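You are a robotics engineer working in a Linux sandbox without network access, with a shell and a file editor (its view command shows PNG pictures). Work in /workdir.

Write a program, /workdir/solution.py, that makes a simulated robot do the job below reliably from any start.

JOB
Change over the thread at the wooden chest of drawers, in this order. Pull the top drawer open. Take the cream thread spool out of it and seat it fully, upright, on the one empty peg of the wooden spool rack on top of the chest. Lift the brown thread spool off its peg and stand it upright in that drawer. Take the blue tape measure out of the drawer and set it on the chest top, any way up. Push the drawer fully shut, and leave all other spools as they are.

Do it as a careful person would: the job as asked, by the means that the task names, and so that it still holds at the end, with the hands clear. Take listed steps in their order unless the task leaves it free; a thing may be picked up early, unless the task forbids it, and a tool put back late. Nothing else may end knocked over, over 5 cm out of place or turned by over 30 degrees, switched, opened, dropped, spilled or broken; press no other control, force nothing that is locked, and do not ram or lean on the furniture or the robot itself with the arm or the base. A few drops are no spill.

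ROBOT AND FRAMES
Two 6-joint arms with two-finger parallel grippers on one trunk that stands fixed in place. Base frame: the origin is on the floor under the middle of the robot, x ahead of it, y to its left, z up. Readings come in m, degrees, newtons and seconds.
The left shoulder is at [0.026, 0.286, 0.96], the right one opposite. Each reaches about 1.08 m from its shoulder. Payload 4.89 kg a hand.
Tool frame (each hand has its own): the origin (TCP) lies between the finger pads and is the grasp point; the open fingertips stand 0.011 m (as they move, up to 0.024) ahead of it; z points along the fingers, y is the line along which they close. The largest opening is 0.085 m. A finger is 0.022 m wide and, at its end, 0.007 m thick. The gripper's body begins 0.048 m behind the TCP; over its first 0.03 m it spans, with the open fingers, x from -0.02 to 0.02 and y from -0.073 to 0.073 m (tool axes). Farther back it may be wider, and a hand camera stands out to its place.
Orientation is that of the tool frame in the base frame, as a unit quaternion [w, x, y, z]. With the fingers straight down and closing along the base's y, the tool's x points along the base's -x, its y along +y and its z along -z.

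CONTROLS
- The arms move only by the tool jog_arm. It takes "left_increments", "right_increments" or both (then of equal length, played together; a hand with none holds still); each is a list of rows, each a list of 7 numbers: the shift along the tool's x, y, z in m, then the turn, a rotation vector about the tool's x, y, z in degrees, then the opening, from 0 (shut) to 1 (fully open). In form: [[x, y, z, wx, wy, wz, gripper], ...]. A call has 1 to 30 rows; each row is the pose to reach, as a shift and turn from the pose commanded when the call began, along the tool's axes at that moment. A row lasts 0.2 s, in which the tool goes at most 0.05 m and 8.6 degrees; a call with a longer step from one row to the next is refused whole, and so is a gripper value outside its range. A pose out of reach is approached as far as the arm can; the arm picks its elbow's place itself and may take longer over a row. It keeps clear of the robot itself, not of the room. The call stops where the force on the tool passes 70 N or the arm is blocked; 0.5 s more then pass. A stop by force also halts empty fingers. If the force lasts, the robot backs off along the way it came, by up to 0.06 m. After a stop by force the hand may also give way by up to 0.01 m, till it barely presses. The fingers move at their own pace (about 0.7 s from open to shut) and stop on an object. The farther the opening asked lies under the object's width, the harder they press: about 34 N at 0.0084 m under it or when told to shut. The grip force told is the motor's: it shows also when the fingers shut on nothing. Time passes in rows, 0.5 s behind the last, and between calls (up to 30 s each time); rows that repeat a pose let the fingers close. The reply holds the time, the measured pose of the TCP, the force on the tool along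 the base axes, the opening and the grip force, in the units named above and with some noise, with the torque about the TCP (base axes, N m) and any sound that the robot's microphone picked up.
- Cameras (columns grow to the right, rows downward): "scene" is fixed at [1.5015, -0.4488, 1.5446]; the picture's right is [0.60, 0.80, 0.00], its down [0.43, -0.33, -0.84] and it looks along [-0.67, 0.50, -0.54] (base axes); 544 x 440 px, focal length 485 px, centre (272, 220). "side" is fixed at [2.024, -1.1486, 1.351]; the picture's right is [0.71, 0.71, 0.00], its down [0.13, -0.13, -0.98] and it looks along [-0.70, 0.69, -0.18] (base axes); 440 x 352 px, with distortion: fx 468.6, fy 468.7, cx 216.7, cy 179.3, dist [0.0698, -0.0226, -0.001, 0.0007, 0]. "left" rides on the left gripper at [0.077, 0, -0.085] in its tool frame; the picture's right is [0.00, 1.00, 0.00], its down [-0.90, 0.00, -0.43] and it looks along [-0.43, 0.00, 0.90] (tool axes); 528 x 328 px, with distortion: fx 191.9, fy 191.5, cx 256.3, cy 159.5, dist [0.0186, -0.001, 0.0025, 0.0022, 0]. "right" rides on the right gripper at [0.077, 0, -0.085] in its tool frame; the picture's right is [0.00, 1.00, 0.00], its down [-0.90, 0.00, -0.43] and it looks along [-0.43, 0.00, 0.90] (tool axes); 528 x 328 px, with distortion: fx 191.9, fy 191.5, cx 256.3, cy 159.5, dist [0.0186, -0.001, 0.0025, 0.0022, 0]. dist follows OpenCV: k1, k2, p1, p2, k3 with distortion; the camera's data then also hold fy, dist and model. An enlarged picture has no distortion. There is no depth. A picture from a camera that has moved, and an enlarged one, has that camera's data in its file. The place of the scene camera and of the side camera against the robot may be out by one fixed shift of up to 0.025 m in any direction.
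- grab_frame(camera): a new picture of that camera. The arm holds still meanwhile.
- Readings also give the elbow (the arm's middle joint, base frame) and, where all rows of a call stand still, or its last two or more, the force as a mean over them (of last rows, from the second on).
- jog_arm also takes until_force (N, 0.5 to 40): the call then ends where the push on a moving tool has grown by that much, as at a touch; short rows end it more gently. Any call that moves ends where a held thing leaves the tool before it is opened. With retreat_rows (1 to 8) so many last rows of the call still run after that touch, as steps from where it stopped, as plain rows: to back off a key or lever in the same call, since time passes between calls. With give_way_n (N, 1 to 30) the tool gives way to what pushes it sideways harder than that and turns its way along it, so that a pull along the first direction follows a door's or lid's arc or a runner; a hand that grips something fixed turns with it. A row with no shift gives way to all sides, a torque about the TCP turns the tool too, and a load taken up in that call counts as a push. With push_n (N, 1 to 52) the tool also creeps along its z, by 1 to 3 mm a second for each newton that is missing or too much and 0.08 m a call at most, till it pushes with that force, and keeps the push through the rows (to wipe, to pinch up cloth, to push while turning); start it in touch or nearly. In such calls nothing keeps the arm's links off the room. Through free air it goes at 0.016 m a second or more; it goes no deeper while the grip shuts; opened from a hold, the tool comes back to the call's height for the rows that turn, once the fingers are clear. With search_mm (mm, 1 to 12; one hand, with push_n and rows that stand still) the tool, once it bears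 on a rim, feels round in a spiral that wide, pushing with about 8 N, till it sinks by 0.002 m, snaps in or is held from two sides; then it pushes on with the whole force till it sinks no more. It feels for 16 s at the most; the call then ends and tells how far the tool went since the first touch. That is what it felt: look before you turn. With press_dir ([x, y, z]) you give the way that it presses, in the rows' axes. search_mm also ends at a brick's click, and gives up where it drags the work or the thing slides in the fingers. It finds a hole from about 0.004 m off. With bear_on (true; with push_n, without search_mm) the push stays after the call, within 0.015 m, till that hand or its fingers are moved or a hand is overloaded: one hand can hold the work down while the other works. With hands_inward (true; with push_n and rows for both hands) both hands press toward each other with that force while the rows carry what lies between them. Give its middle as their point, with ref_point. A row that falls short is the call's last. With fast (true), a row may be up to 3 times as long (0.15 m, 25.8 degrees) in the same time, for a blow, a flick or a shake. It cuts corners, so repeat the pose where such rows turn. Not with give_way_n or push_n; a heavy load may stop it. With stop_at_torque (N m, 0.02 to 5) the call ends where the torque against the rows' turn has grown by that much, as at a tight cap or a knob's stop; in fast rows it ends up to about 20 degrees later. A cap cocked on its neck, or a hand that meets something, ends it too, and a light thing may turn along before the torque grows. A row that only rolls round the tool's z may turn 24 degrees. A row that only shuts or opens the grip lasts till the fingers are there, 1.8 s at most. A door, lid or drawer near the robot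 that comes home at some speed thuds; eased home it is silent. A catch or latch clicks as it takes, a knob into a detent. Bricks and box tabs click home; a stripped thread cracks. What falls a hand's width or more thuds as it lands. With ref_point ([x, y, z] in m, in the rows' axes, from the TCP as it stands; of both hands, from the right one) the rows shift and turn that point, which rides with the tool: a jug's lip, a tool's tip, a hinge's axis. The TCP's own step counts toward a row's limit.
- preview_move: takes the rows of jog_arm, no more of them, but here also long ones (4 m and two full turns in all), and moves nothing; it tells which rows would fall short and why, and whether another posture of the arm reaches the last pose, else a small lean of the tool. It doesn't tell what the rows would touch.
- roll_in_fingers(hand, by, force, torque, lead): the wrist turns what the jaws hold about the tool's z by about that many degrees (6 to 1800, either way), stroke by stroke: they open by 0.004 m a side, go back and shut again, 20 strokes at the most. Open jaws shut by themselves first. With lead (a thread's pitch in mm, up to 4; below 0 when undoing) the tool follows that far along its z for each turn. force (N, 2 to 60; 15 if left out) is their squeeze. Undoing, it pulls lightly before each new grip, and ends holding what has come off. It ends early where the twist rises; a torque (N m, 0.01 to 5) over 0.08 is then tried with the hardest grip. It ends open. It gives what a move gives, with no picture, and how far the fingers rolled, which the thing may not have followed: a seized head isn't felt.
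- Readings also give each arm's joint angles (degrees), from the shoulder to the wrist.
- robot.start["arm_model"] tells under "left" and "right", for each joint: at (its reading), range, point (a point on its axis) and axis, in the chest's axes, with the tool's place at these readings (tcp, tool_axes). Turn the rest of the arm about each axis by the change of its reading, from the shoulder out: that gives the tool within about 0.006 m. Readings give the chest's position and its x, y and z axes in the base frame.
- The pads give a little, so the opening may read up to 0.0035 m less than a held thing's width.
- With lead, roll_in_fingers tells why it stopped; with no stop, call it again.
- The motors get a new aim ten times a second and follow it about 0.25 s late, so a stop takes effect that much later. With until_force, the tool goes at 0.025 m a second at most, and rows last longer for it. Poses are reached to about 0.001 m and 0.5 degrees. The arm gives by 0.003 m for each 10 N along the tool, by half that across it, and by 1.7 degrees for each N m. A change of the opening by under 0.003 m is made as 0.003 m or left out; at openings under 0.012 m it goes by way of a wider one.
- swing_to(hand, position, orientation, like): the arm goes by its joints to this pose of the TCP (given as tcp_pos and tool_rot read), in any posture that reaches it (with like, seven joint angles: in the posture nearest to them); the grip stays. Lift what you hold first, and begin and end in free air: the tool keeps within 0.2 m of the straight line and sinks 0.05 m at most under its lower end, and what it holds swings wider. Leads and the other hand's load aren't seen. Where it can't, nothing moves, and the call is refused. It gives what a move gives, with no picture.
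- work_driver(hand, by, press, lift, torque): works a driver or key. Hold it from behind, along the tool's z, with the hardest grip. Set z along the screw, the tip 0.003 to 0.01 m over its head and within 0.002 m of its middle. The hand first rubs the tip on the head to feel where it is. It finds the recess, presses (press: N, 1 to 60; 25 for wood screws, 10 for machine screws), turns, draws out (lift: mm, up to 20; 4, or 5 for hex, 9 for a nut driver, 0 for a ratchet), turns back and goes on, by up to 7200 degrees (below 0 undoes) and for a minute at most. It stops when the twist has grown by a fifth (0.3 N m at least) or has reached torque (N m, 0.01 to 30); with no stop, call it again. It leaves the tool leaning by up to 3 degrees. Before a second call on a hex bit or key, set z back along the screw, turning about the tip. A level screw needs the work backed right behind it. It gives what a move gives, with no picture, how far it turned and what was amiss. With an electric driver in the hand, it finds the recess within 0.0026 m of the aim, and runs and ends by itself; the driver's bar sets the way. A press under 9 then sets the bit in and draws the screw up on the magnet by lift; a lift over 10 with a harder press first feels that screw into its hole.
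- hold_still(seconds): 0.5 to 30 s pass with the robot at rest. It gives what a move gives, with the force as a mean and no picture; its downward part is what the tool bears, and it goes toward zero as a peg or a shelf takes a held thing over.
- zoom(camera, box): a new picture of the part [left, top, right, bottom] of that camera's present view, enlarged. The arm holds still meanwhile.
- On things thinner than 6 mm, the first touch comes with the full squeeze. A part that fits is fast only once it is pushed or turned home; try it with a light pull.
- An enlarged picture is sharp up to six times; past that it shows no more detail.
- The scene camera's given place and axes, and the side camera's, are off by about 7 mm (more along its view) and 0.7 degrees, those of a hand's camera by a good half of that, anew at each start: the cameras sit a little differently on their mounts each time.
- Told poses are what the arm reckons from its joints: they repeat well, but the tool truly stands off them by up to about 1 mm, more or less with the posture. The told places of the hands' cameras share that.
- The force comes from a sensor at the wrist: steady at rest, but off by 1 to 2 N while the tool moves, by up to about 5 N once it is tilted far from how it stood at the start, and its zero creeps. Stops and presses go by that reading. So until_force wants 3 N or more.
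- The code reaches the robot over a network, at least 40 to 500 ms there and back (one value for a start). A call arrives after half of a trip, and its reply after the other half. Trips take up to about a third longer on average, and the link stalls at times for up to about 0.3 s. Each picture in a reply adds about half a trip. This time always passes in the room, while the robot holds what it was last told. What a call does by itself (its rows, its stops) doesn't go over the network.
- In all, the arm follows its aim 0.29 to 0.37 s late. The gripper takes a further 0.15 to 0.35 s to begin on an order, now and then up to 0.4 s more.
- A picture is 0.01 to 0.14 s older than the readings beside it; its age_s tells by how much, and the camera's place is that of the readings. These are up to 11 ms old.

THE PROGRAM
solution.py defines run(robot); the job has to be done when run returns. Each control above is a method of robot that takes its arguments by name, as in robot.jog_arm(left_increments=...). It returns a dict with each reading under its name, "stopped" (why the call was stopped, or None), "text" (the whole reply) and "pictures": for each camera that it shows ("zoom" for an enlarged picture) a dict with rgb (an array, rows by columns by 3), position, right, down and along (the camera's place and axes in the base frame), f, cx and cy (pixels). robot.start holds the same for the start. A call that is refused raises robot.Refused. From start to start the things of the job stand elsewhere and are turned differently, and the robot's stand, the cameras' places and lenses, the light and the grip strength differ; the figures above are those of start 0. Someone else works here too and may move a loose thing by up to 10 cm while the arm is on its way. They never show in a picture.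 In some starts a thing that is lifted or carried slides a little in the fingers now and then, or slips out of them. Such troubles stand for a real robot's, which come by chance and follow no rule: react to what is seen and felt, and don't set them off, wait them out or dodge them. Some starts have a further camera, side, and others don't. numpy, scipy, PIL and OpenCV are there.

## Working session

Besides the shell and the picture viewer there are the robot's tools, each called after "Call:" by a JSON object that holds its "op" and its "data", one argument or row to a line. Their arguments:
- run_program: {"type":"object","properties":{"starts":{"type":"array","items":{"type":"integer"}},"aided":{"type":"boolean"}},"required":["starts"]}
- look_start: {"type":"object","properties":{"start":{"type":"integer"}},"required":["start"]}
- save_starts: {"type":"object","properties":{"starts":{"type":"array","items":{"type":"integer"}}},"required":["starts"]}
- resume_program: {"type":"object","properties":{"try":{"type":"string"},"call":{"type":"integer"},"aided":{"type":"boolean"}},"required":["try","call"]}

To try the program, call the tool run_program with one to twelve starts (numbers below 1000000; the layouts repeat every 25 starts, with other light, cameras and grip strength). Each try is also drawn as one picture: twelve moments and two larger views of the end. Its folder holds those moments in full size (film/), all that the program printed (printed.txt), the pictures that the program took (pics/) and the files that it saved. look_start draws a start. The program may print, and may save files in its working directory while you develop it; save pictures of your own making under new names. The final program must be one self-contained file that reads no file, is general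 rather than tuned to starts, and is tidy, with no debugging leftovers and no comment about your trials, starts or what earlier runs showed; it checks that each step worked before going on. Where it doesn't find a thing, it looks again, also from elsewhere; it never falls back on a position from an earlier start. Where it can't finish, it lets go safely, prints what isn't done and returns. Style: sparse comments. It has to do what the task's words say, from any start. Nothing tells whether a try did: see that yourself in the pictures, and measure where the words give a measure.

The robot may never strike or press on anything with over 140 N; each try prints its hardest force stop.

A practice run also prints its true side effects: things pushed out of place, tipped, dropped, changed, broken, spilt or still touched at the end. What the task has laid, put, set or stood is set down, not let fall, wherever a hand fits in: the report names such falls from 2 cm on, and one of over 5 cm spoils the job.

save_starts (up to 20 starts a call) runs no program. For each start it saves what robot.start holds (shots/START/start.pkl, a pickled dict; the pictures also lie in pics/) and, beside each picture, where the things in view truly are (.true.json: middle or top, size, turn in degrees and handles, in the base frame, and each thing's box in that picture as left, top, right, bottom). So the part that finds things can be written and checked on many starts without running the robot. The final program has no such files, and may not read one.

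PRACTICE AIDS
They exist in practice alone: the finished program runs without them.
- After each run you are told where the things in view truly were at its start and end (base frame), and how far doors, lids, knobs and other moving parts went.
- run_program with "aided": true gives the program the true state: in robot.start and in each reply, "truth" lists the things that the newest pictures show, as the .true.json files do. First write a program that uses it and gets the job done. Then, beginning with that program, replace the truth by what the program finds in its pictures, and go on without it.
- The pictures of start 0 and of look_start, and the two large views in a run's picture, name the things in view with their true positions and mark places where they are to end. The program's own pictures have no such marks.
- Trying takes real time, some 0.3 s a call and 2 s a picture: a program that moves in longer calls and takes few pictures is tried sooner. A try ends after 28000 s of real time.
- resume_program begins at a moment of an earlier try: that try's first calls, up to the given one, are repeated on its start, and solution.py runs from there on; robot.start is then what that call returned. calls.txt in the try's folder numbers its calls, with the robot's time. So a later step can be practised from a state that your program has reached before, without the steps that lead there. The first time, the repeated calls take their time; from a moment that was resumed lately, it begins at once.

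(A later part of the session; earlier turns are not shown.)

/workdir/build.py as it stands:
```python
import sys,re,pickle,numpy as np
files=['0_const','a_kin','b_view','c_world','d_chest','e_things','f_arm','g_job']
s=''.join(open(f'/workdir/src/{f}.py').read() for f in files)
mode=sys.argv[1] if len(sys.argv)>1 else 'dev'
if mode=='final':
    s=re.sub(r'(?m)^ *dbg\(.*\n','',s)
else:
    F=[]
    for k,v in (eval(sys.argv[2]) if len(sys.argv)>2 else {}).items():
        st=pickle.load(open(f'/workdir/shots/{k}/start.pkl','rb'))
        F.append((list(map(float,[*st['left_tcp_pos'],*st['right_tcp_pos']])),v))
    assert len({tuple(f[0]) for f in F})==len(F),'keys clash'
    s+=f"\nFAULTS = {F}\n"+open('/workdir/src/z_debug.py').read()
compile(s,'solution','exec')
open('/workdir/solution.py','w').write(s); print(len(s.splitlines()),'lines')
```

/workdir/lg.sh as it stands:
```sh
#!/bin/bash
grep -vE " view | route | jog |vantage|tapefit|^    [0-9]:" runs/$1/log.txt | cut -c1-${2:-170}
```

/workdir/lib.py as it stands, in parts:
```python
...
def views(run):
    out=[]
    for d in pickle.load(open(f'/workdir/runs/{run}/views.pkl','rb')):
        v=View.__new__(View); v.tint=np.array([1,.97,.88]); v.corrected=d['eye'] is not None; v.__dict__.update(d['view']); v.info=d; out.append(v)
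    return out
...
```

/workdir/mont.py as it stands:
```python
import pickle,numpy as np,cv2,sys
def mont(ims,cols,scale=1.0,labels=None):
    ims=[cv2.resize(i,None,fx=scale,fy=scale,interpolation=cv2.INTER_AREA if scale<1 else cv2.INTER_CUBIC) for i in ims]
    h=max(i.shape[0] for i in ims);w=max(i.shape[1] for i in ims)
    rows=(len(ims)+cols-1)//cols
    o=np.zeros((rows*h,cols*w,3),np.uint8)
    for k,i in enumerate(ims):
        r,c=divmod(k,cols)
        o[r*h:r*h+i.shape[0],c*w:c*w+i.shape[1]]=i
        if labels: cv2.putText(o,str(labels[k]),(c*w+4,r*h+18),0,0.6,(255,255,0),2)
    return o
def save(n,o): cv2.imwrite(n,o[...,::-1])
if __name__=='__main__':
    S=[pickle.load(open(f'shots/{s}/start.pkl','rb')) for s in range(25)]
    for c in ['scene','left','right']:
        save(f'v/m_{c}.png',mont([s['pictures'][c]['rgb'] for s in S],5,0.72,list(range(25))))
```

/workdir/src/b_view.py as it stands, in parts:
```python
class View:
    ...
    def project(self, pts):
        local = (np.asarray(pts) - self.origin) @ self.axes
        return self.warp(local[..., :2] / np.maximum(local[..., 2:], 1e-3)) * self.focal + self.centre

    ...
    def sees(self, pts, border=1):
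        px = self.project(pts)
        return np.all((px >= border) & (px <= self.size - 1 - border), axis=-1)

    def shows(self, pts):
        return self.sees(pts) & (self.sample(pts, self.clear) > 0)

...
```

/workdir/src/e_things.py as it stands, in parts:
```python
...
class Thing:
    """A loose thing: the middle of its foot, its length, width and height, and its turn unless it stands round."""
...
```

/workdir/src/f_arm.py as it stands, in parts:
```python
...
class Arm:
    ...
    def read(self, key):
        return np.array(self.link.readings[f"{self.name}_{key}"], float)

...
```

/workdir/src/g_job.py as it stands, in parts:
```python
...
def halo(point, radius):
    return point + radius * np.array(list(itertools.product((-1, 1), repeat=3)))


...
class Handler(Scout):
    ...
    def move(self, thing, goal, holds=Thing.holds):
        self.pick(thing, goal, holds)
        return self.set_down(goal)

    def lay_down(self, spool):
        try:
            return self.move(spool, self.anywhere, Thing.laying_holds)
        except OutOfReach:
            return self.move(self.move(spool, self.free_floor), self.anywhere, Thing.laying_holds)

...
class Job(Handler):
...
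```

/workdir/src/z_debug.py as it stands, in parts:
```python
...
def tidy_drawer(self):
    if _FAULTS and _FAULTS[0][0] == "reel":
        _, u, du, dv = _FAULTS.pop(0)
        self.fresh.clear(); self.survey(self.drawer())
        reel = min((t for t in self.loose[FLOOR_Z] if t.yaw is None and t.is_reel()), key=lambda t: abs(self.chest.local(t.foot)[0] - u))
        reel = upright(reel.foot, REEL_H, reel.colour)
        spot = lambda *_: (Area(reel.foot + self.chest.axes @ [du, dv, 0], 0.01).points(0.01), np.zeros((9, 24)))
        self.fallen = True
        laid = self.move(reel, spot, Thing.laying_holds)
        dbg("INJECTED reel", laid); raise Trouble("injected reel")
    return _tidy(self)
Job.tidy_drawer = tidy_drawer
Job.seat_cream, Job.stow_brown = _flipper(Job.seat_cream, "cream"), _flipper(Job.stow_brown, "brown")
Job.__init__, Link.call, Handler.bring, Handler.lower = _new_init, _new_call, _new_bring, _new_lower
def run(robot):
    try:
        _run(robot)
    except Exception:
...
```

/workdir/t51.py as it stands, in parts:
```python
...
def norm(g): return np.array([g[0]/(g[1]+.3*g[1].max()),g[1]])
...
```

```bash
cd /workdir && for r in 042_start3 042_start8; do echo == $r; ./lg.sh $r 190 | grep -av "hidden\|rack F" | awk '/TROUBLE/{f=1} f' | head -75; done
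```

```text
== 042_start3
[79 234 405] TROUBLE the left arm was stopped: stopped in row 8 (left hand): the held thing left the tool; the commanded pose is now the measured one 
[98 274 480] survey 
    T([0.704  0.4263 0.769 ],h0.0435,c[0.62 0.36 0.26])
    T([0.6334 0.3557 0.769 ],h0.0439,c[0.32 0.24 0.39])
    T([0.5629 0.2851 0.769 ],h0.0441,c[0.67 0.56 0.22])
    T([0.4926 0.2146 0.769 ],h0.0447,c[0.18 0.37 0.38])
    T([0.5787 0.1835 0.769 ],h0.0552,c[0.32 0.21 0.14])
    T([0.4223 0.1445 0.769 ],h0.0453,c[0.63 0.41 0.46])
    T([0.7761 0.3745 0.769 ],h0.0670,yaw127.0)
[98 274 489] plan 0.3946 left 30 [-0.0078  0.      0.0214] [ 0.0704  0.495  -0.866 ] False
[101 297 515] again T([0.7761 0.3745 0.769 ],h0.0670,yaw127.0) T([0.777  0.3752 0.769 ],h0.0670,yaw128.8)
[105 306 528] gripped 0.0318 [-0.9  1.   2.6] [-0.0002 -0.     -0.0002]
[106 309 534] bring [ 0.15  -0.165  0.95 ] 6.6034 [ 0.3536  0.3536 -0.866 ]
[109 320 553] lowered [-0.     -0.0005 -0.0001] [-0.6  1.3 -0.4]
[112 324 560] placed T([0.6213 0.0126 0.95  ],h0.0670,yaw-89.9) T([0.621  0.0127 0.95  ],h0.0670,yaw271.3)
[129 358 614] survey 
    T([0.7039 0.4263 0.769 ],h0.0438,c[0.63 0.36 0.24])
    T([0.6332 0.3557 0.769 ],h0.0443,c[0.32 0.24 0.39])
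    T([0.5628 0.285  0.769 ],h0.0443,c[0.69 0.58 0.23])
    T([0.4926 0.2146 0.769 ],h0.0451,c[0.19 0.38 0.39])
    T([0.5786 0.1837 0.769 ],h0.0558,c[0.32 0.21 0.15])
    T([0.4224 0.1447 0.769 ],h0.0458,c[0.63 0.41 0.47])
[129 358 616] plan -18.5745 left 45 [0.     0.     0.0165] [ 0.6415  0.2975 -0.7071] False
[133 374 634] again T([0.6332 0.3557 0.769 ],h0.0430,c[0.32 0.24 0.39]) T([0.6331 0.3563 0.769 ],h0.0430,c[0.32 0.24 0.39])
[137 382 645] gripped 0.0266 [-1.1  2.1  2.3] [-0.0001  0.0001  0.    ]
[138 386 649] bring [-0.0445 -0.4657  0.769 ] -10.7551 [ 0.683  -0.183  -0.7071]
[140 392 660] TROUBLE the left arm was stopped: stopped in row 7 (left hand): the held thing left the tool; the commanded pose is now the measured one 
[154 422 705] survey 
    T([0.7034 0.4265 0.769 ],h0.0445,c[0.67 0.39 0.21])
    T([0.4932 0.2146 0.769 ],h0.0463,c[0.23 0.38 0.37])
    T([0.5588 0.2786 0.769 ],h0.0455,c[0.64 0.56 0.26])
    T([0.5791 0.1838 0.769 ],h0.0570,c[0.32 0.22 0.15])
    T([0.424  0.1447 0.769 ],h0.0474,c[0.65 0.41 0.47])
[154 422 705] strayed T([0.6334 0.356  0.769 ],h0.0439,c[0.29 0.21 0.35])
[154 422 711] lyingfit [0.6483 0.2154 2.6376] [0.2011 0.2767 0.3228 0.0875]
[166 450 763] survey 
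    T([0.621 0.012 0.95 ],h0.0670,yaw90.8)
[166 450 772] lyingfit [0.55   0.0464 0.7938] [0.0321 0.0741 0.4466 0.0107]
[166 450 772] TROUBLE the spool was not found 
[181 499 840] survey 
    T([0.4917 0.2138 0.769 ],h0.0426,c[0.2  0.38 0.38])
    T([0.7041 0.4269 0.769 ],h0.0412,c[0.62 0.35 0.2 ])
    T([0.5581 0.2783 0.769 ],h0.0421,c[0.65 0.56 0.26])
    T([0.5784 0.1825 0.769 ],h0.0534,c[0.32 0.23 0.17])
    T([0.4213 0.1431 0.769 ],h0.0434,c[0.66 0.43 0.49])
[181 499 840] strayed T([0.6334 0.356  0.769 ],h0.0439,c[0.29 0.21 0.35])
[181 499 848] lyingfit [0.6412 0.2099 1.4761] [0.0805 0.3563 0.1966 0.2821]
[196 549 917] survey 
    T([0.6213 0.0114 0.95  ],h0.0670,yaw89.8)
[196 549 923] lyingfit [ 0.5018 -0.0042  0.7858] [ 0.3565 -0.013   0.3805  0.0274]
[196 549 923] TROUBLE the spool was not found 
[212 598 988] survey 
    T([0.4927 0.2145 0.769 ],h0.0450,c[0.21 0.37 0.37])
    T([0.4226 0.144  0.769 ],h0.0454,c[0.62 0.4  0.46])
    T([0.7039 0.4263 0.769 ],h0.0446,c[0.66 0.38 0.23])
    T([0.559  0.2788 0.769 ],h0.0448,c[0.66 0.57 0.2 ])
    T([0.5791 0.1835 0.769 ],h0.0558,c[0.32 0.22 0.15])
[212 598 988] strayed T([0.6334 0.356  0.769 ],h0.0439,c[0.29 0.21 0.35])
[212 598 995] lyingfit [0.644  0.2112 2.9502] [0.29   0.5657 0.3085 0.2558]
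[217 612 1015] lyingfit [0.6431 0.211  0.0102] [ 0.5841  0.1055 -0.0308  0.6546]
[217 612 1015] ends T([0.644  0.2112 0.769 ],h0.0290,yaw169.0,c[0.29 0.21 0.35]) None 0
[223 626 1037] lyingfit [0.65   0.2201 2.6534] [0.558  0.5845 0.6257 0.6332]
[223 626 1037] ends T([0.644  0.2112 0.769 ],h0.0290,yaw169.0,c[0.29 0.21 0.35]) T([0.65   0.2201 0.769 ],h0.0290,yaw152.0,c[0.29 0.21 0.35]) 4.8142
[223 626 1060] plan -14.2408 left -10 [0.     0.     0.0165] [-0.0969  0.1441 -0.9848] False
[227 662 1093] lyingfit [0.6451 0.212  2.6855] [0.     0.6954 0.1422 0.4479]
[227 662 1093] again T([0.644  0.2112 0.769 ],h0.0290,yaw169.0,c[0.29 0.21 0.35]) None
[227 662 1093] TROUBLE it is no longer where it was 
[247 702 1156] survey 
    T([0.7039 0.4264 0.769 ],h0.0430,c[0.67 0.37 0.24])
    T([0.4924 0.2142 0.769 ],h0.0443,c[0.18 0.37 0.37])
    T([0.4222 0.1437 0.769 ],h0.0449,c[0.62 0.4  0.45])
    T([0.5582 0.2784 0.769 ],h0.0436,c[0.62 0.52 0.17])
    T([0.5784 0.1828 0.769 ],h0.0545,c[0.31 0.2  0.14])
[247 702 1156] strayed T([0.6334 0.356  0.769 ],h0.0439,c[0.29 0.21 0.35])
[247 702 1164] lyingfit [0.6461 0.216  2.7504] [0.3638 0.4614 0.3961 0.0392]
== 042_start8
[96 247 436] TROUBLE the right arm was stopped: stopped in row 8 (right hand): the held thing left the tool; the commanded pose is now the measured one 
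[113 273 490] survey 
    T([ 0.9996 -0.1035  0.769 ],h0.0425,c[0.61 0.52 0.23])
    T([ 1.0997 -0.1034  0.769 ],h0.0424,c[0.22 0.37 0.38])
    T([ 1.2   -0.103  0.769],h0.0419,c[0.54 0.36 0.41])
    T([ 0.7993 -0.1042  0.769 ],h0.0443,c[0.56 0.41 0.34])
    T([ 0.8994 -0.1037  0.769 ],h0.0427,c[0.37 0.31 0.41])
    T([ 0.7033 -0.1014  0.769 ],h0.0560,c[0.33 0.23 0.16])
    T([ 0.7443 -0.1648  0.769 ],h0.0670,yaw27.2)
[113 273 496] plan -1.1013 right 30 [-0.0078  0.      0.0214] [-0.4456 -0.2268 -0.866 ] False
[117 295 523] again T([ 0.7443 -0.1648  0.769 ],h0.0670,yaw27.2) T([ 0.7451 -0.1643  0.769 ],h0.0670,yaw26.4)
[121 304 536] gripped 0.0320 [-2.8  0.8  0.1] [-0.0001  0.0001 -0.0002]
[122 307 542] bring [-0.35  -0.175  0.95 ] 4.7572 [ 0.25   0.433 -0.866]
[125 318 564] lowered [-0.0001 -0.0004  0.0061] [ 2.3 -0.1 -2.6]
[128 322 571] placed T([0.651 0.119 0.95 ],h0.0670,yaw60.2) T([0.6516 0.1194 0.95  ],h0.0670,yaw60.6)
[144 344 612] survey 
    T([ 1.1993 -0.1041  0.769 ],h0.0436,c[0.53 0.35 0.4 ])
    T([ 0.9997 -0.1041  0.769 ],h0.0435,c[0.61 0.52 0.24])
    T([ 1.0995 -0.1041  0.769 ],h0.0437,c[0.22 0.36 0.36])
    T([ 0.8    -0.1041  0.769 ],h0.0421,c[0.57 0.41 0.34])
    T([ 0.8999 -0.1041  0.769 ],h0.0431,c[0.38 0.31 0.43])
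    T([ 0.7033 -0.1011  0.769 ],h0.0537,c[0.37 0.26 0.19])
[144 344 614] TROUBLE it is out of the hands' reach 
[159 368 658] survey 
    T([ 1.1978 -0.1034  0.769 ],h0.0445,c[0.61 0.4  0.47])
    T([ 0.8995 -0.1037  0.769 ],h0.0440,c[0.35 0.3  0.39])
    T([ 0.9989 -0.1036  0.769 ],h0.0445,c[0.58 0.49 0.19])
    T([ 1.0983 -0.1035  0.769 ],h0.0446,c[0.17 0.34 0.35])
    T([ 0.7998 -0.1039  0.769 ],h0.0435,c[0.58 0.39 0.29])
    T([ 0.7037 -0.1008  0.769 ],h0.0554,c[0.68 0.48 0.31])
[159 368 666] lyingfit [ 0.6674 -0.1059  0.751 ] [0.     0.1038 0.     0.1872]
[172 410 720] survey []
[172 410 728] lyingfit [0.6749 0.1423 1.4756] [0.199  0.2877 0.7653 0.1341]
[172 410 728] TROUBLE the spool was not found 
[189 450 789] survey 
    T([ 1.1985 -0.1042  0.769 ],h0.0443,c[0.56 0.37 0.42])
    T([ 0.9994 -0.1042  0.769 ],h0.0438,c[0.63 0.54 0.22])
    T([ 1.0993 -0.1041  0.769 ],h0.0438,c[0.19 0.33 0.33])
    T([ 0.8    -0.1042  0.769 ],h0.0427,c[0.63 0.45 0.37])
    T([ 0.8996 -0.1043  0.769 ],h0.0438,c[0.31 0.26 0.38])
    T([ 0.7035 -0.1011  0.769 ],h0.0552,c[0.34 0.24 0.17])
[189 450 789] knob [   -inf    -inf -2.4367    -inf] right -1 [ 0.      0.9397 -0.342 ]
[192 459 799] knob offset -0.0024
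[198 487 850] slid -0.0074
```

View /workdir/runs/042_start3/film.png

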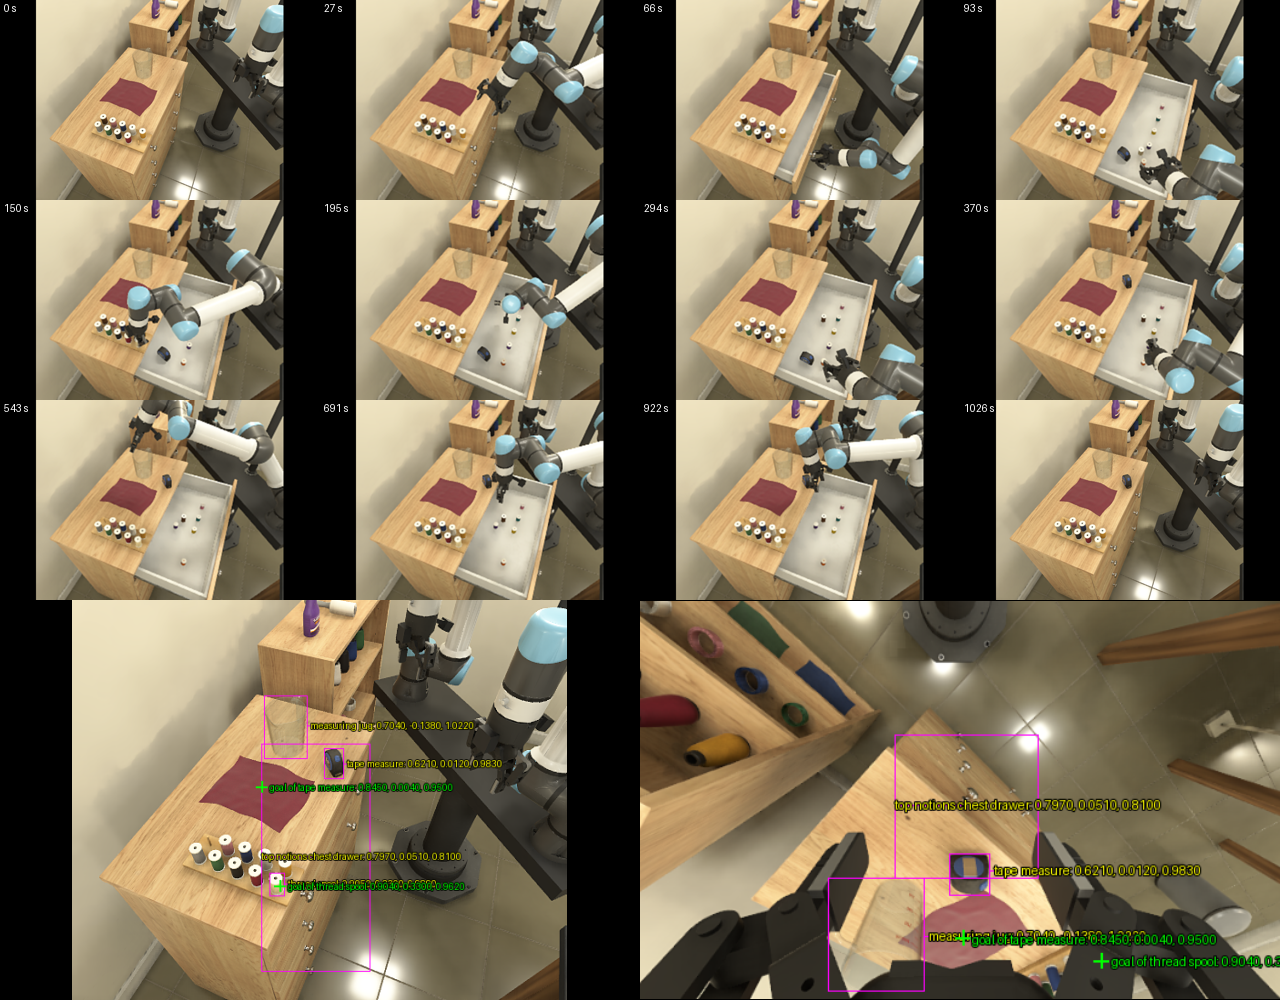

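```bash
cd /workdir && grep -a " view " runs/042_start3/log.txt | awk '$1>="[213" && $1<="[228"' | head; python3 - <<'E'
exec(open('lib.py').read())
V=views('042_start3')
p=np.array([0.648,0.215,0.785]); ims=[]
for i,v in enumerate(V):
    if i>45 and v.sees(halo(p,0.03)).all() and v.shows(p[None]).all():
        s=v.focal[0]/np.linalg.norm(v.origin-p)
        c=v.project(p); w=int(0.13*s)
        im=cv2.getRectSubPix(v.rgb.astype(np.uint8),(w,w),(float(c[0]),float(c[1])))
        im=cv2.resize(im,(260,260),interpolation=cv2.INTER_CUBIC); cv2.putText(im,str(i),(3,15),0,.5,(255,0,0),1)
        ims.append((s,im))
ims=[im for s,im in sorted(ims,key=lambda x:-x[0])[:12]]
while len(ims)%4: ims.append(ims[0]*0)
cv2.imwrite('v/a.png',np.vstack([np.hstack(ims[i:i+4]) for i in range(0,len(ims),4)])[...,::-1])
E
```

```text
[217 612 1015]  view 95 953
[223 626 1036]  view 96 966
[227 662 1092]  view 97 492
```

View /workdir/v/a.png

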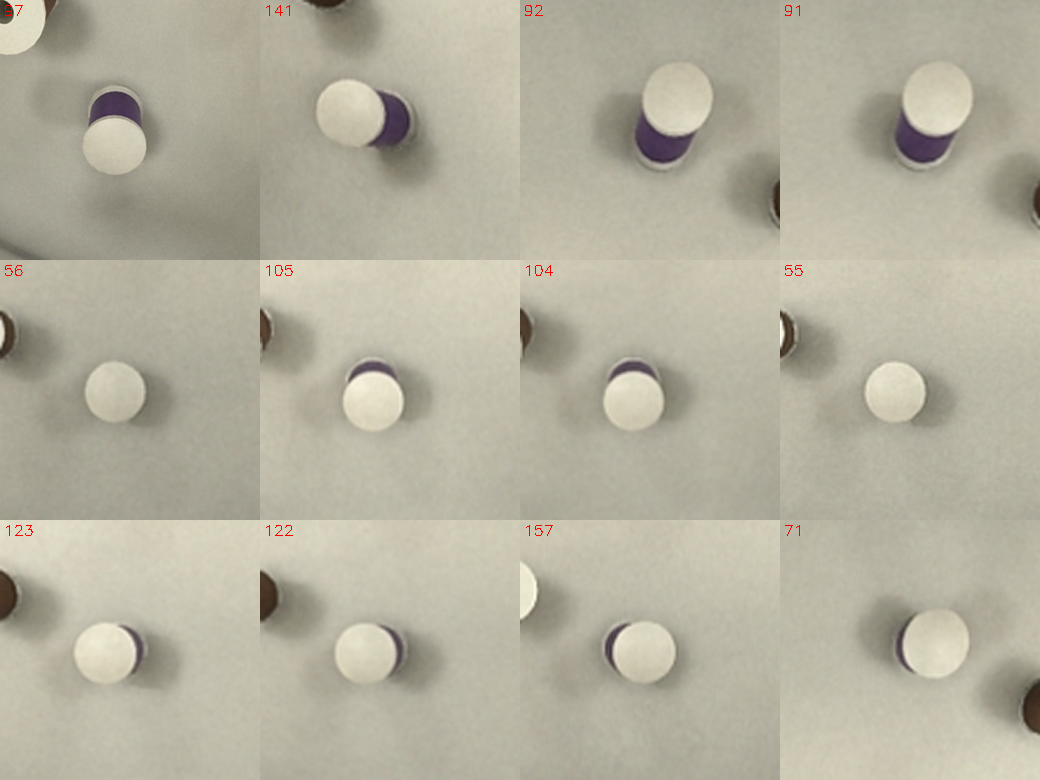

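```bash
cd /workdir && python3 - <<'E'
p='src/z_debug.py'; s=open(p).read()
s=s.replace('''        laid = self.move(reel, spot, Thing.laying_holds)
''','''        try: laid = self.move(reel, spot, Thing.laying_holds)
        except OutOfReach: laid = self.move(self.lay_down(reel), spot)
''')
s=s.replace('''Job.tidy_drawer = tidy_drawer
''','''Job.tidy_drawer = tidy_drawer
_tape = Job.lay_out_tape
def lay_out_tape(self):
    _tape(self); self.fallen |= bool(_FAULTS)
Job.lay_out_tape = lay_out_tape
''')
open(p,'w').write(s)
E
python3 build.py dev "{0:[('reel',-0.1,0.03,0.07)],2:[('reel',0.0,-0.03,0.08)],1:[('reel',-0.1,0.05,-0.06)],5:[('reel',-0.2,0.02,0.08)]}"
```

```text
1952 lines
```

Call:
{"op": "run_program", "data": {
  "starts": [0,2,1,5]
}}

```text
start 0: the program ran to its end; ended at 1140 s after 520 calls; force stops 0; side effects: silk reel tipped; silk reel was pushed out of place; picture: runs/043_start0/film.png
truly, at the start (base frame, m): top notions chest drawer middle [0.95, 0.228, 0.81], slid to 0.0 (shut 0.0, open 0.343); free peg top [0.677, 0.106, 0.962], turned 0.0 degrees; thread spool middle [0.723, 0.314, 0.989], turned 0.0 degrees; notions chest top top [0.95, 0.295, 0.95], turned 0.0 degrees; thread spool middle [0.677, 0.21, 0.989], turned 0.0 degrees; thread spool middle [0.677, 0.158, 0.989], turned 0.0 degrees; thread spool middle [0.677, 0.262, 0.989], turned 0.0 degrees; thread spool middle [0.677, 0.314, 0.989], turned 0.0 degrees; thread spool middle [0.723, 0.21, 0.989], turned 0.0 degrees; thread spool middle [0.723, 0.158, 0.989], turned 0.0 degrees; thread spool middle [0.723, 0.262, 0.989], turned 0.0 degrees; thread spool middle [0.723, 0.106, 0.989], turned 0.0 degrees; spool rack middle [0.7, 0.21, 0.975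], turned 0.0 degrees
truly, at the end (base frame, m): top notions chest drawer middle [0.95, 0.228, 0.81], slid to 0.0 (shut 0.0, open 0.343); thread spool middle [0.677, 0.106, 0.989], turned -13.0 degrees; free peg top [0.677, 0.106, 0.962], turned 0.0 degrees; thread spool middle [0.652, 0.242, 0.796], turned -65.0 degrees; tape measure middle [0.6, 0.12, 0.983], turned 165.0 degrees; notions chest top top [0.95, 0.295, 0.95], turned 0.0 degrees; thread spool middle [0.677, 0.21, 0.989], turned 0.0 degrees; thread spool middle [0.677, 0.158, 0.989], turned 0.0 degrees; thread spool middle [0.677, 0.262, 0.989], turned 0.0 degrees; thread spool middle [0.677, 0.314, 0.989], turned 0.0 degrees; thread spool middle [0.723, 0.21, 0.989], turned 0.0 degrees; thread spool middle [0.723, 0.158, 0.989], turned 0.0 degrees; thread spool middle [0.723, 0.262, 0.989], turned 0.0 degrees; thread spool middle [0.723, 0.106, 0.989], turned 0.0 degrees; spool rack middle [0.7, 0.21, 0.975], turned 0.0 degrees
truly, parts that move: top notions chest drawer slides from 0 (shut) to 343 (open) mm: 0 at the start, 0 to 343 on the way, 0 at the end; second notions chest drawer slides from 0 (shut) to 343 (open) mm: 0 at the start, 0 to 0 on the way, 0 at the end
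tidy drawer: no clear way for the right arm
tidy drawer: the right arm was stopped: stopped in row 9 (right hand): the held thing left the tool; the commanded pose is now the measured one
tidy drawer: the right arm was stopped: stopped in row 7 (right hand): the held thing left the tool; the commanded pose is now the measured one
tidy drawer: the right arm was stopped: stopped in row 15 (right hand): the held thing left the tool; the commanded pose is now the measured one
tidy drawer: no clear way for the right arm
tidy drawer: the right arm was stopped: stopped in row 4 (right hand): the held thing left the tool; the commanded pose is now the measured one
tidy drawer: it is out of the hands' reach
tidy drawer: the right arm was stopped: stopped in row 11 (right hand): the held thing left the tool; the commanded pose is now the measured one
Not done: put right what a fall may have upset in the drawer

start 2: the program ran to its end; ended at 496 s after 175 calls; force stops 0; side effects: silk reel was pushed out of place; picture: runs/043_start2/film.png
truly, at the start (base frame, m): top notions chest drawer middle [0.797, 0.051, 0.81], slid to 0.0 (shut 0.0, open 0.343); free peg top [0.904, 0.33, 0.962], turned -135.0 degrees; thread spool middle [1.019, 0.151, 0.989], turned -135.0 degrees; notions chest top top [0.845, 0.004, 0.95], turned -135.0 degrees; measuring jug middle [0.704, -0.138, 1.022], turned -135.0 degrees
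truly, at the end (base frame, m): top notions chest drawer middle [0.797, 0.051, 0.81], slid to 0.0 (shut 0.0, open 0.343); thread spool middle [0.905, 0.33, 0.989], turned 6.0 degrees; free peg top [0.904, 0.33, 0.962], turned -135.0 degrees; thread spool middle [0.807, -0.072, 0.796], turned 105.0 degrees; tape measure middle [0.833, 0.226, 0.983], turned 30.0 degrees; notions chest top top [0.845, 0.004, 0.95], turned -135.0 degrees; measuring jug middle [0.704, -0.138, 1.022], turned -135.0 degrees
truly, parts that move: top notions chest drawer slides from 0 (shut) to 343 (open) mm: 0 at the start, 0 to 343 on the way, 0 at the end; second notions chest drawer slides from 0 (shut) to 343 (open) mm: 0 at the start, 0 to 0 on the way, 0 at the end
tidy drawer: injected reel
Done.

start 1: the program ran to its end; ended at 624 s after 278 calls; force stops 0; side effects: none; picture: runs/043_start1/film.png
truly, at the start (base frame, m): top notions chest drawer middle [0.797, 0.051, 0.81], slid to 0.0 (shut 0.0, open 0.343); free peg top [0.904, 0.33, 0.962], turned -135.0 degrees; thread spool middle [1.019, 0.151, 0.989], turned -135.0 degrees; notions chest top top [0.845, 0.004, 0.95], turned -135.0 degrees; measuring jug middle [0.704, -0.138, 1.022], turned -135.0 degrees; fabric offcut middle [0.847, 0.012, 0.951], its own corners [[1.019, -0.011, 0.95], [0.847, 0.175, 0.952], [0.692, 0.04, 0.951], [0.864, -0.145, 0.955]], 100% lying open
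truly, at the end (base frame, m): top notions chest drawer middle [0.797, 0.051, 0.81], slid to 0.0 (shut 0.0, open 0.343); thread spool middle [0.904, 0.33, 0.989], turned 49.0 degrees; free peg top [0.904, 0.33, 0.962], turned -135.0 degrees; thread spool middle [0.806, -0.072, 0.796], turned 116.0 degrees; tape measure middle [0.834, 0.227, 0.983], turned 135.0 degrees; notions chest top top [0.845, 0.004, 0.95], turned -135.0 degrees; measuring jug middle [0.704, -0.138, 1.022], turned -135.0 degrees; silk reel middle [0.664, -0.098, 0.791], turned 135.0 degrees; fabric offcut middle [0.847, 0.012, 0.951], its own corners [[1.019, -0.011, 0.95], [0.847, 0.175, 0.952], [0.692, 0.04, 0.951], [0.864, -0.145, 0.955]], 100% lying open
truly, parts that move: top notions chest drawer slides from 0 (shut) to 343 (open) mm: 0 at the start, 0 to 343 on the way, 0 at the end; second notions chest drawer slides from 0 (shut) to 343 (open) mm: 0 at the start, 0 to 0 on the way, 0 at the end
seat cream: the left arm was stopped: stopped in row 9 (left hand): the held thing left the tool; the commanded pose is now the measured one
seat cream: the fingers missed it
tidy drawer: the left arm was stopped: stopped in row 25 (left hand): the held thing left the tool; the commanded pose is now the measured one
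tidy drawer: it is out of the hands' reach
Done.

start 5: the program ran to its end; ended at 1215 s after 514 calls; force stops 0; side effects: silk reel tipped; silk reel was pushed out of place; picture: runs/043_start5/film.png
truly, at the start (base frame, m): top notions chest drawer middle [1.0, 0.228, 0.81], slid to 0.0 (shut 0.0, open 0.343); free peg top [0.727, 0.106, 0.962], turned 0.0 degrees; thread spool middle [0.773, 0.314, 0.989], turned 0.0 degrees; notions chest top top [1.0, 0.295, 0.95], turned 0.0 degrees; thread spool middle [0.727, 0.262, 0.989], turned 0.0 degrees; thread spool middle [0.727, 0.314, 0.989], turned 0.0 degrees; thread spool middle [0.727, 0.21, 0.989], turned 0.0 degrees; thread spool middle [0.727, 0.158, 0.989], turned 0.0 degrees; thread spool middle [0.773, 0.262, 0.989], turned 0.0 degrees; thread spool middle [0.773, 0.21, 0.989], turned 0.0 degrees; spool rack middle [0.75, 0.21, 0.975], turned 0.0 degrees; thread spool middle [0.773, 0.158, 0.989], turned 0.0 degrees; thread spool middle [0.773, 0.106, 0.989], turned 0.0 degrees
truly, at the end (base frame, m): top notions chest drawer middle [1.0, 0.228, 0.81], slid to -0.0 (shut 0.0, open 0.343); thread spool middle [0.727, 0.106, 0.989], turned -117.0 degrees; free peg top [0.727, 0.106, 0.962], turned 0.0 degrees; thread spool middle [0.76, 0.366, 0.796], turned 158.0 degrees; tape measure middle [0.65, 0.172, 0.983], turned -120.0 degrees; notions chest top top [1.0, 0.295, 0.95], turned 0.0 degrees; thread spool middle [0.727, 0.262, 0.989], turned 0.0 degrees; thread spool middle [0.727, 0.314, 0.989], turned 0.0 degrees; thread spool middle [0.727, 0.21, 0.989], turned 0.0 degrees; thread spool middle [0.727, 0.158, 0.989], turned 0.0 degrees; thread spool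 middle [0.773, 0.262, 0.989], turned 0.0 degrees; thread spool middle [0.773, 0.21, 0.989], turned 0.0 degrees; spool rack middle [0.75, 0.21, 0.975], turned 0.0 degrees; thread spool middle [0.773, 0.158, 0.989], turned 0.0 degrees; thread spool middle [0.773, 0.106, 0.989], turned 0.0 degrees
truly, parts that move: top notions chest drawer slides from 0 (shut) to 343 (open) mm: 0 at the start, 0 to 343 on the way, -0 at the end; second notions chest drawer slides from 0 (shut) to 343 (open) mm: 0 at the start, 0 to 0 on the way, 0 at the end
seat cream: the right arm was stopped: stopped in row 7 (right hand): the held thing left the tool; the commanded pose is now the measured one
tidy drawer: it does not stand where it was set down
tidy drawer: the spool was not found
tidy drawer: the spool was not found
tidy drawer: it is out of the hands' reach
tidy drawer: the spool was not found
tidy drawer: the spool was not found
tidy drawer: it is out of the hands' reach
tidy drawer: the spool was not found
Not done: put right what a fall may have upset in the drawer
```

```bash
cd /workdir; for r in 043_start2 043_start0; do echo == $r; ./lg.sh $r 170 | grep -av "hidden\|rack F\|lowered\|lyingfit\|^    T.*h0.04[0-9]*,c\|survey\| again" | awk '/placed.*h0.067/{f=1} f' | head -70; done
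```

```text
== 043_start2
[84 246 474] placed T([0.8333 0.2264 0.95  ],h0.0670,yaw30.0) T([0.8339 0.2263 0.95  ],h0.0670,yaw29.2)
    T([0.5656 0.1724 0.769 ],h0.0565,c[0.31 0.21 0.15])
[98 278 529] plan -18.6093 left 45 [0.     0.     0.0165] [ 0.6831 -0.1827 -0.7071] False
[105 298 553] gripped 0.0264 [0.3 0.4 2.3] [0.0005 0.0004 0.0009]
[106 301 558] bring [-0.0322 -0.332   0.769 ] -9.7591 [ 0.7071 -0.     -0.7071]
[114 322 593] placed T([0.632  0.2613 0.769 ],h0.0290,yaw-225.0,c[0.66 0.56 0.27]) T([0.6286 0.2644 0.769 ],h0.0290,yaw139.8,c[0.66 0.56 0.27])
[114 322 593] INJECTED reel T([0.6286 0.2644 0.769 ],h0.0290,yaw139.8,c[0.66 0.56 0.27])
[114 322 593] TROUBLE injected reel 
    T([0.5652 0.1701 0.769 ],h0.0532,c[0.3  0.22 0.17])
[127 345 629] strayed T([0.5643 0.2866 0.769 ],h0.0451,c[0.66 0.56 0.27])
[132 355 648] ends T([0.6299 0.2638 0.769 ],h0.0290,yaw134.7,c[0.66 0.56 0.27]) T([0.6287 0.2635 0.769 ],h0.0290,yaw140.6,c[0.66 0.56 0.27]) -5.7360
[132 355 650] plan -11.3449 left 60 [-0.0013  0.      0.0183] [ 0.5    -0.0026 -0.866 ] False
[140 383 682] gripped 0.0163 [0.  0.3 1.4] [ 0.0001  0.     -0.0004]
[141 386 688] bring [ 0.06   -0.4805  0.769 ] 0.4878 [ 0.6124 -0.6124 -0.5   ]
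[148 405 718] placed T([0.4618 0.3012 0.769 ],h0.0430,c[0.66 0.56 0.27]) T([0.4632 0.3035 0.769 ],h0.0430,c[0.66 0.56 0.27])
[148 405 728] plan -3.9837 left 30 [-0.0072  0.      0.0246] [ 0.2115 -0.4531 -0.866 ] False
[154 426 753] gripped 0.0275 [ 0.5 -1.1 -0.1] [-0.     -0.0006  0.0001]
[155 430 759] bring [-0.0022 -0.426   0.769 ] 2.2182 [ 0.1294 -0.483  -0.866 ]
[162 444 782] placed T([0.5443 0.3066 0.769 ],h0.0430,c[0.66 0.56 0.27]) T([0.5442 0.3073 0.769 ],h0.0430,c[0.66 0.56 0.27])
[162 444 782] knob [-2.4537    -inf    -inf    -inf] left -1 [ 0.      0.8192 -0.5736]
[166 456 797] knob offset -0.0008
[172 485 843] slid -0.0038
== 043_start0
[110 300 575] placed T([0.5993 0.1195 0.95  ],h0.0670,yaw165.0) T([0.6019 0.1198 0.95  ],h0.0670,yaw162.0)
    T([ 0.6519 -0.1014  0.769 ],h0.0565,c[0.36 0.24 0.19])
[126 321 621] plan -19.6162 right 55 [0.     0.     0.0165] [ 0.369  -0.4391 -0.8192] False
[133 337 639] gripped 0.0272 [-1.2  1.6  0.2] [ 0.0001 -0.0001  0.0003]
[134 340 644] bring [-0.34   0.115  0.95 ] -12.2131 [ 0.7912  0.212  -0.5736]
[134 340 645] NO ROUTE right 0 [0.0179 0.0135] 0.0250
[134 340 647] NO ROUTE right 0 [0.0179 0.0135] 0.0050
[134 340 647] TROUBLE no clear way for the right arm 
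[152 374 717] TROUBLE the right arm was stopped: stopped in row 9 (right hand): the held thing left the tool; the commanded pose is now the measured one 
    T([ 0.6518 -0.1012  0.769 ],h0.0542,c[0.34 0.24 0.18])
[174 412 782] strayed T([ 0.8496 -0.1039  0.769 ],h0.0444,c[0.29 0.25 0.35])
[179 430 811] ends T([ 0.689  -0.0046  0.769 ],h0.0290,yaw82.4,c[0.29 0.25 0.35]) T([ 0.6897 -0.0044  0.769 ],h0.0290,yaw74.2,c[0.29 0.25 0.35]) 0.0
[184 437 823] ends T([ 0.689  -0.0046  0.769 ],h0.0290,yaw82.4,c[0.29 0.25 0.35]) T([ 0.6887 -0.0038  0.769 ],h0.0290,yaw81.3,c[0.29 0.25 0.35]) 8.9351
[184 437 840] plan -16.2394 right 0 [0.     0.     0.0165] [ 0.  0. -1.] False
[192 473 881] gripped 0.0435 [-0.2 -0.2  1.1] [-0.0005 -0.0003 -0.0008]
[193 475 885] TROUBLE the right arm was stopped: stopped in row 7 (right hand): the held thing left the tool; the commanded pose is now the measured one 
    T([ 0.6519 -0.1013  0.769 ],h0.0556,c[0.35 0.24 0.16])
[208 499 926] strayed T([ 0.8496 -0.1039  0.769 ],h0.0444,c[0.29 0.25 0.35])
[213 508 944] ends T([ 0.6969 -0.0051  0.769 ],h0.0290,yaw82.0,c[0.29 0.25 0.35]) T([ 0.6977 -0.0052  0.769 ],h0.0290,yaw83.4,c[0.29 0.25 0.35]) 6.3303
[213 508 960] plan -15.7084 right 0 [0.     0.     0.0165] [ 0.  0. -1.] False
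[220 540 991] gripped 0.0432 [-0.4 -0.2  1.1] [-0.0007  0.0005  0.0001]
[221 543 1001] bring [-0.16   -0.3155  0.769 ] -8.8692 [ 0.  0. -1.]
[228 559 1025] placed T([ 0.7892 -0.0212  0.769 ],h0.0290,yaw-270.0,c[0.29 0.25 0.35]) T([ 0.7893 -0.0209  0.769 ],h0.0290,yaw90.6,c[0.29 0.25 0.35])
[234 564 1036] ends T([ 0.7893 -0.0209  0.769 ],h0.0290,yaw90.6,c[0.29 0.25 0.35]) T([ 0.79   -0.0194  0.769 ],h0.0290,yaw82.3,c[0.29 0.25 0.35]) 0.0
[239 572 1050] ends T([ 0.7893 -0.0209  0.769 ],h0.0290,yaw90.6,c[0.29 0.25 0.35]) T([ 0.7884 -0.02    0.769 ],h0.0290,yaw89.7,c[0.29 0.25 0.35]) 4.8690
[239 572 1051] plan -14.0081 right 65 [-0.0014  0.      0.0181] [ 0.4226  0.0051 -0.9063] False
[246 587 1073] gripped 0.0167 [-0.5  0.2  0.9] [ 0.0001  0.0002 -0.0004]
[247 590 1078] bring [-0.12  -0.175  0.95 ] -3.3762 [ 0.2346  0.8754 -0.4226]
[248 594 1086] TROUBLE the right arm was stopped: stopped in row 15 (right hand): the held thing left the tool; the commanded pose is now the measured one 
    T([ 0.6516 -0.1013  0.769 ],h0.0564,c[0.5  0.36 0.26])
[268 620 1148] strayed T([ 0.8496 -0.1039  0.769 ],h0.0444,c[0.29 0.25 0.35])
[273 638 1183] ends T([ 0.9028 -0.0832  0.769 ],h0.0290,yaw181.5,c[0.29 0.25 0.35]) T([ 0.9021 -0.083   0.769 ],h0.0290,yaw181.5,c[0.29 0.25 0.35]) 0.6854
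[279 650 1205] ends T([ 0.9028 -0.0832  0.769 ],h0.0290,yaw181.5,c[0.29 0.25 0.35]) T([ 0.9022 -0.0825  0.769 ],h0.0290,yaw181.3,c[0.29 0.25 0.35]) 0.4744
[284 656 1219] ends T([ 0.9028 -0.0832  0.769 ],h0.0290,yaw181.5,c[0.29 0.25 0.35]) T([ 0.9026 -0.0827  0.769 ],h0.0290,yaw180.9,c[0.29 0.25 0.35]) 0.1462
[289 662 1233] ends T([ 0.9028 -0.0832  0.769 ],h0.0290,yaw181.5,c[0.29 0.25 0.35]) T([ 0.9023 -0.083   0.769 ],h0.0290,yaw181.1,c[0.29 0.25 0.35]) 0.1462
[294 668 1244] ends T([ 0.9028 -0.0832  0.769 ],h0.0290,yaw181.5,c[0.29 0.25 0.35]) T([ 0.9017 -0.083   0.769 ],h0.0290,yaw181.0,c[0.29 0.25 0.35]) 0.1462
[294 668 1257] plan -14.9975 right 10 [0.     0.     0.0165] [ 0.1736  0.0046 -0.9848] False
[302 703 1305] gripped 0.0428 [ 0.  -0.5  0.2] [-0.      0.0003  0.0001]
[303 706 1316] bring [-0.24   -0.3155  0.769 ] -7.9865 [ 0.0868  0.1504 -0.9848]
[311 732 1367] placed T([ 0.7092 -0.0211  0.769 ],h0.0290,yaw-120.0,c[0.29 0.25 0.35]) T([ 0.7114 -0.0207  0.769 ],h0.0290,yaw239.4,c[0.29 0.25 0.35])
[317 737 1379] ends T([ 0.7114 -0.0207  0.769 ],h0.0290,yaw239.4,c[0.29 0.25 0.35]) T([ 0.7096 -0.0212  0.769 ],h0.0290,yaw248.4,c[0.29 0.25 0.35]) 0.0
[322 741 1390] ends T([ 0.7114 -0.0207  0.769 ],h0.0290,yaw239.4,c[0.29 0.25 0.35]) T([ 0.709  -0.0218  0.769 ],h0.0290,yaw244.0,c[0.29 0.25 0.35]) 1.4957
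[327 748 1405] ends T([ 0.7114 -0.0207  0.769 ],h0.0290,yaw239.4,c[0.29 0.25 0.35]) T([ 0.7096 -0.0228  0.769 ],h0.0290,yaw239.3,c[0.29 0.25 0.35]) 1.4236
[332 754 1417] ends T([ 0.7114 -0.0207  0.769 ],h0.0290,yaw239.4,c[0.29 0.25 0.35]) T([ 0.7097 -0.0214  0.769 ],h0.0290,yaw246.2,c[0.29 0.25 0.35]) 1.1246
[337 758 1429] ends T([ 0.7114 -0.0207  0.769 ],h0.0290,yaw239.4,c[0.29 0.25 0.35]) T([ 0.7088 -0.0225  0.769 ],h0.0290,yaw241.0,c[0.29 0.25 0.35]) 1.8170
[337 758 1431] plan -11.9814 right 60 [-0.0013  0.      0.0183] [-0.4308  0.2539 -0.866 ] False
[345 778 1462] gripped 0.0163 [-0.2 -1.4  1. ] [-0.0002 -0.0001  0.    ]
[346 781 1468] bring [-0.29   0.115  0.95 ] -2.7285 [ 0.8365  0.2241 -0.5   ]
[346 781 1471] NO ROUTE right 0 [0.05   0.0174] 0.0250
[346 781 1475] NO ROUTE right 0 [0.05   0.0174] 0.0050
[346 781 1475] TROUBLE no clear way for the right arm 
[361 816 1554] TROUBLE the right arm was stopped: stopped in row 4 (right hand): the held thing left the tool; the commanded pose is now the measured one 
    T([ 0.6522 -0.1015  0.769 ],h0.0559,c[0.37 0.28 0.21])
[383 855 1630] strayed T([ 0.8496 -0.1039  0.769 ],h0.0444,c[0.29 0.25 0.35])
[388 873 1667] ends T([ 0.7718 -0.0816  0.769 ],h0.0290,yaw17.9,c[0.29 0.25 0.35]) T([ 0.7704 -0.0823  0.769 ],h0.0290,yaw11.3,c[0.29 0.25 0.35]) 0.0
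[394 884 1685] ends T([ 0.7718 -0.0816  0.769 ],h0.0290,yaw17.9,c[0.29 0.25 0.35]) T([ 0.7709 -0.0811  0.769 ],h0.0290,yaw12.9,c[0.29 0.25 0.35]) -0.0173
[399 889 1696] ends T([ 0.7718 -0.0816  0.769 ],h0.0290,yaw17.9,c[0.29 0.25 0.35]) T([ 0.7724 -0.0806  0.769 ],h0.0290,yaw32.3,c[0.29 0.25 0.35]) -0.0173
[404 893 1706] ends T([ 0.7718 -0.0816  0.769 ],h0.0290,yaw17.9,c[0.29 0.25 0.35]) T([ 0.7713 -0.0817  0.769 ],h0.0290,yaw6.2,c[0.29 0.25 0.35]) 0.2920
[410 903 1723] ends T([ 0.7718 -0.0816  0.769 ],h0.0290,yaw17.9,c[0.29 0.25 0.35]) T([ 0.7723 -0.0817  0.769 ],h0.0290,yaw18.1,c[0.29 0.25 0.35]) -0.4054
[410 903 1738] plan -14.1228 right 0 [0.     0.     0.0165] [ 0.  0. -1.] False
[413 923 1777] plan -13.3225 right 0 [0.     0.     0.0165] [ 0.  0. -1.] False
[420 953 1809] gripped 0.0483 [ 0.1 -0.5  0.3] [-0.0002 -0.0005 -0.0002]
[421 956 1819] bring [-0.16   -0.3155  0.769 ] -6.5683 [ 0.  0. -1.]
[428 973 1854] placed T([ 0.7892 -0.0212  0.769 ],h0.0290,yaw-165.0,c[0.29 0.25 0.35]) T([ 0.7895 -0.0214  0.769 ],h0.0290,yaw176.7,c[0.29 0.25 0.35])
[434 978 1865] ends T([ 0.7895 -0.0214  0.769 ],h0.0290,yaw176.7,c[0.29 0.25 0.35]) T([ 0.7898 -0.0213  0.769 ],h0.0290,yaw175.9,c[0.29 0.25 0.35]) -0.4176
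[439 984 1878] ends T([ 0.7895 -0.0214  0.769 ],h0.0290,yaw176.7,c[0.29 0.25 0.35]) T([ 0.7886 -0.0226  0.769 ],h0.0290,yaw176.9,c[0.29 0.25 0.35]) 0.3070
[445 994 1899] ends T([ 0.7895 -0.0214  0.769 ],h0.0290,yaw176.7,c[0.29 0.25 0.35]) T([ 0.7895 -0.0216  0.769 ],h0.0290,yaw176.3,c[0.29 0.25 0.35]) -0.0310
[450 1002 1911] ends T([ 0.7895 -0.0214  0.769 ],h0.0290,yaw176.7,c[0.29 0.25 0.35]) T([ 0.7888 -0.0216  0.769 ],h0.0290,yaw176.3,c[0.29 0.25 0.35]) -0.0310
[455 1008 1925] ends T([ 0.7895 -0.0214  0.769 ],h0.0290,yaw176.7,c[0.29 0.25 0.35]) T([ 0.7891 -0.0214  0.769 ],h0.0290,yaw176.4,c[0.29 0.25 0.35]) -0.0310
[455 1008 1926] TROUBLE it is out of the hands' reach 
```

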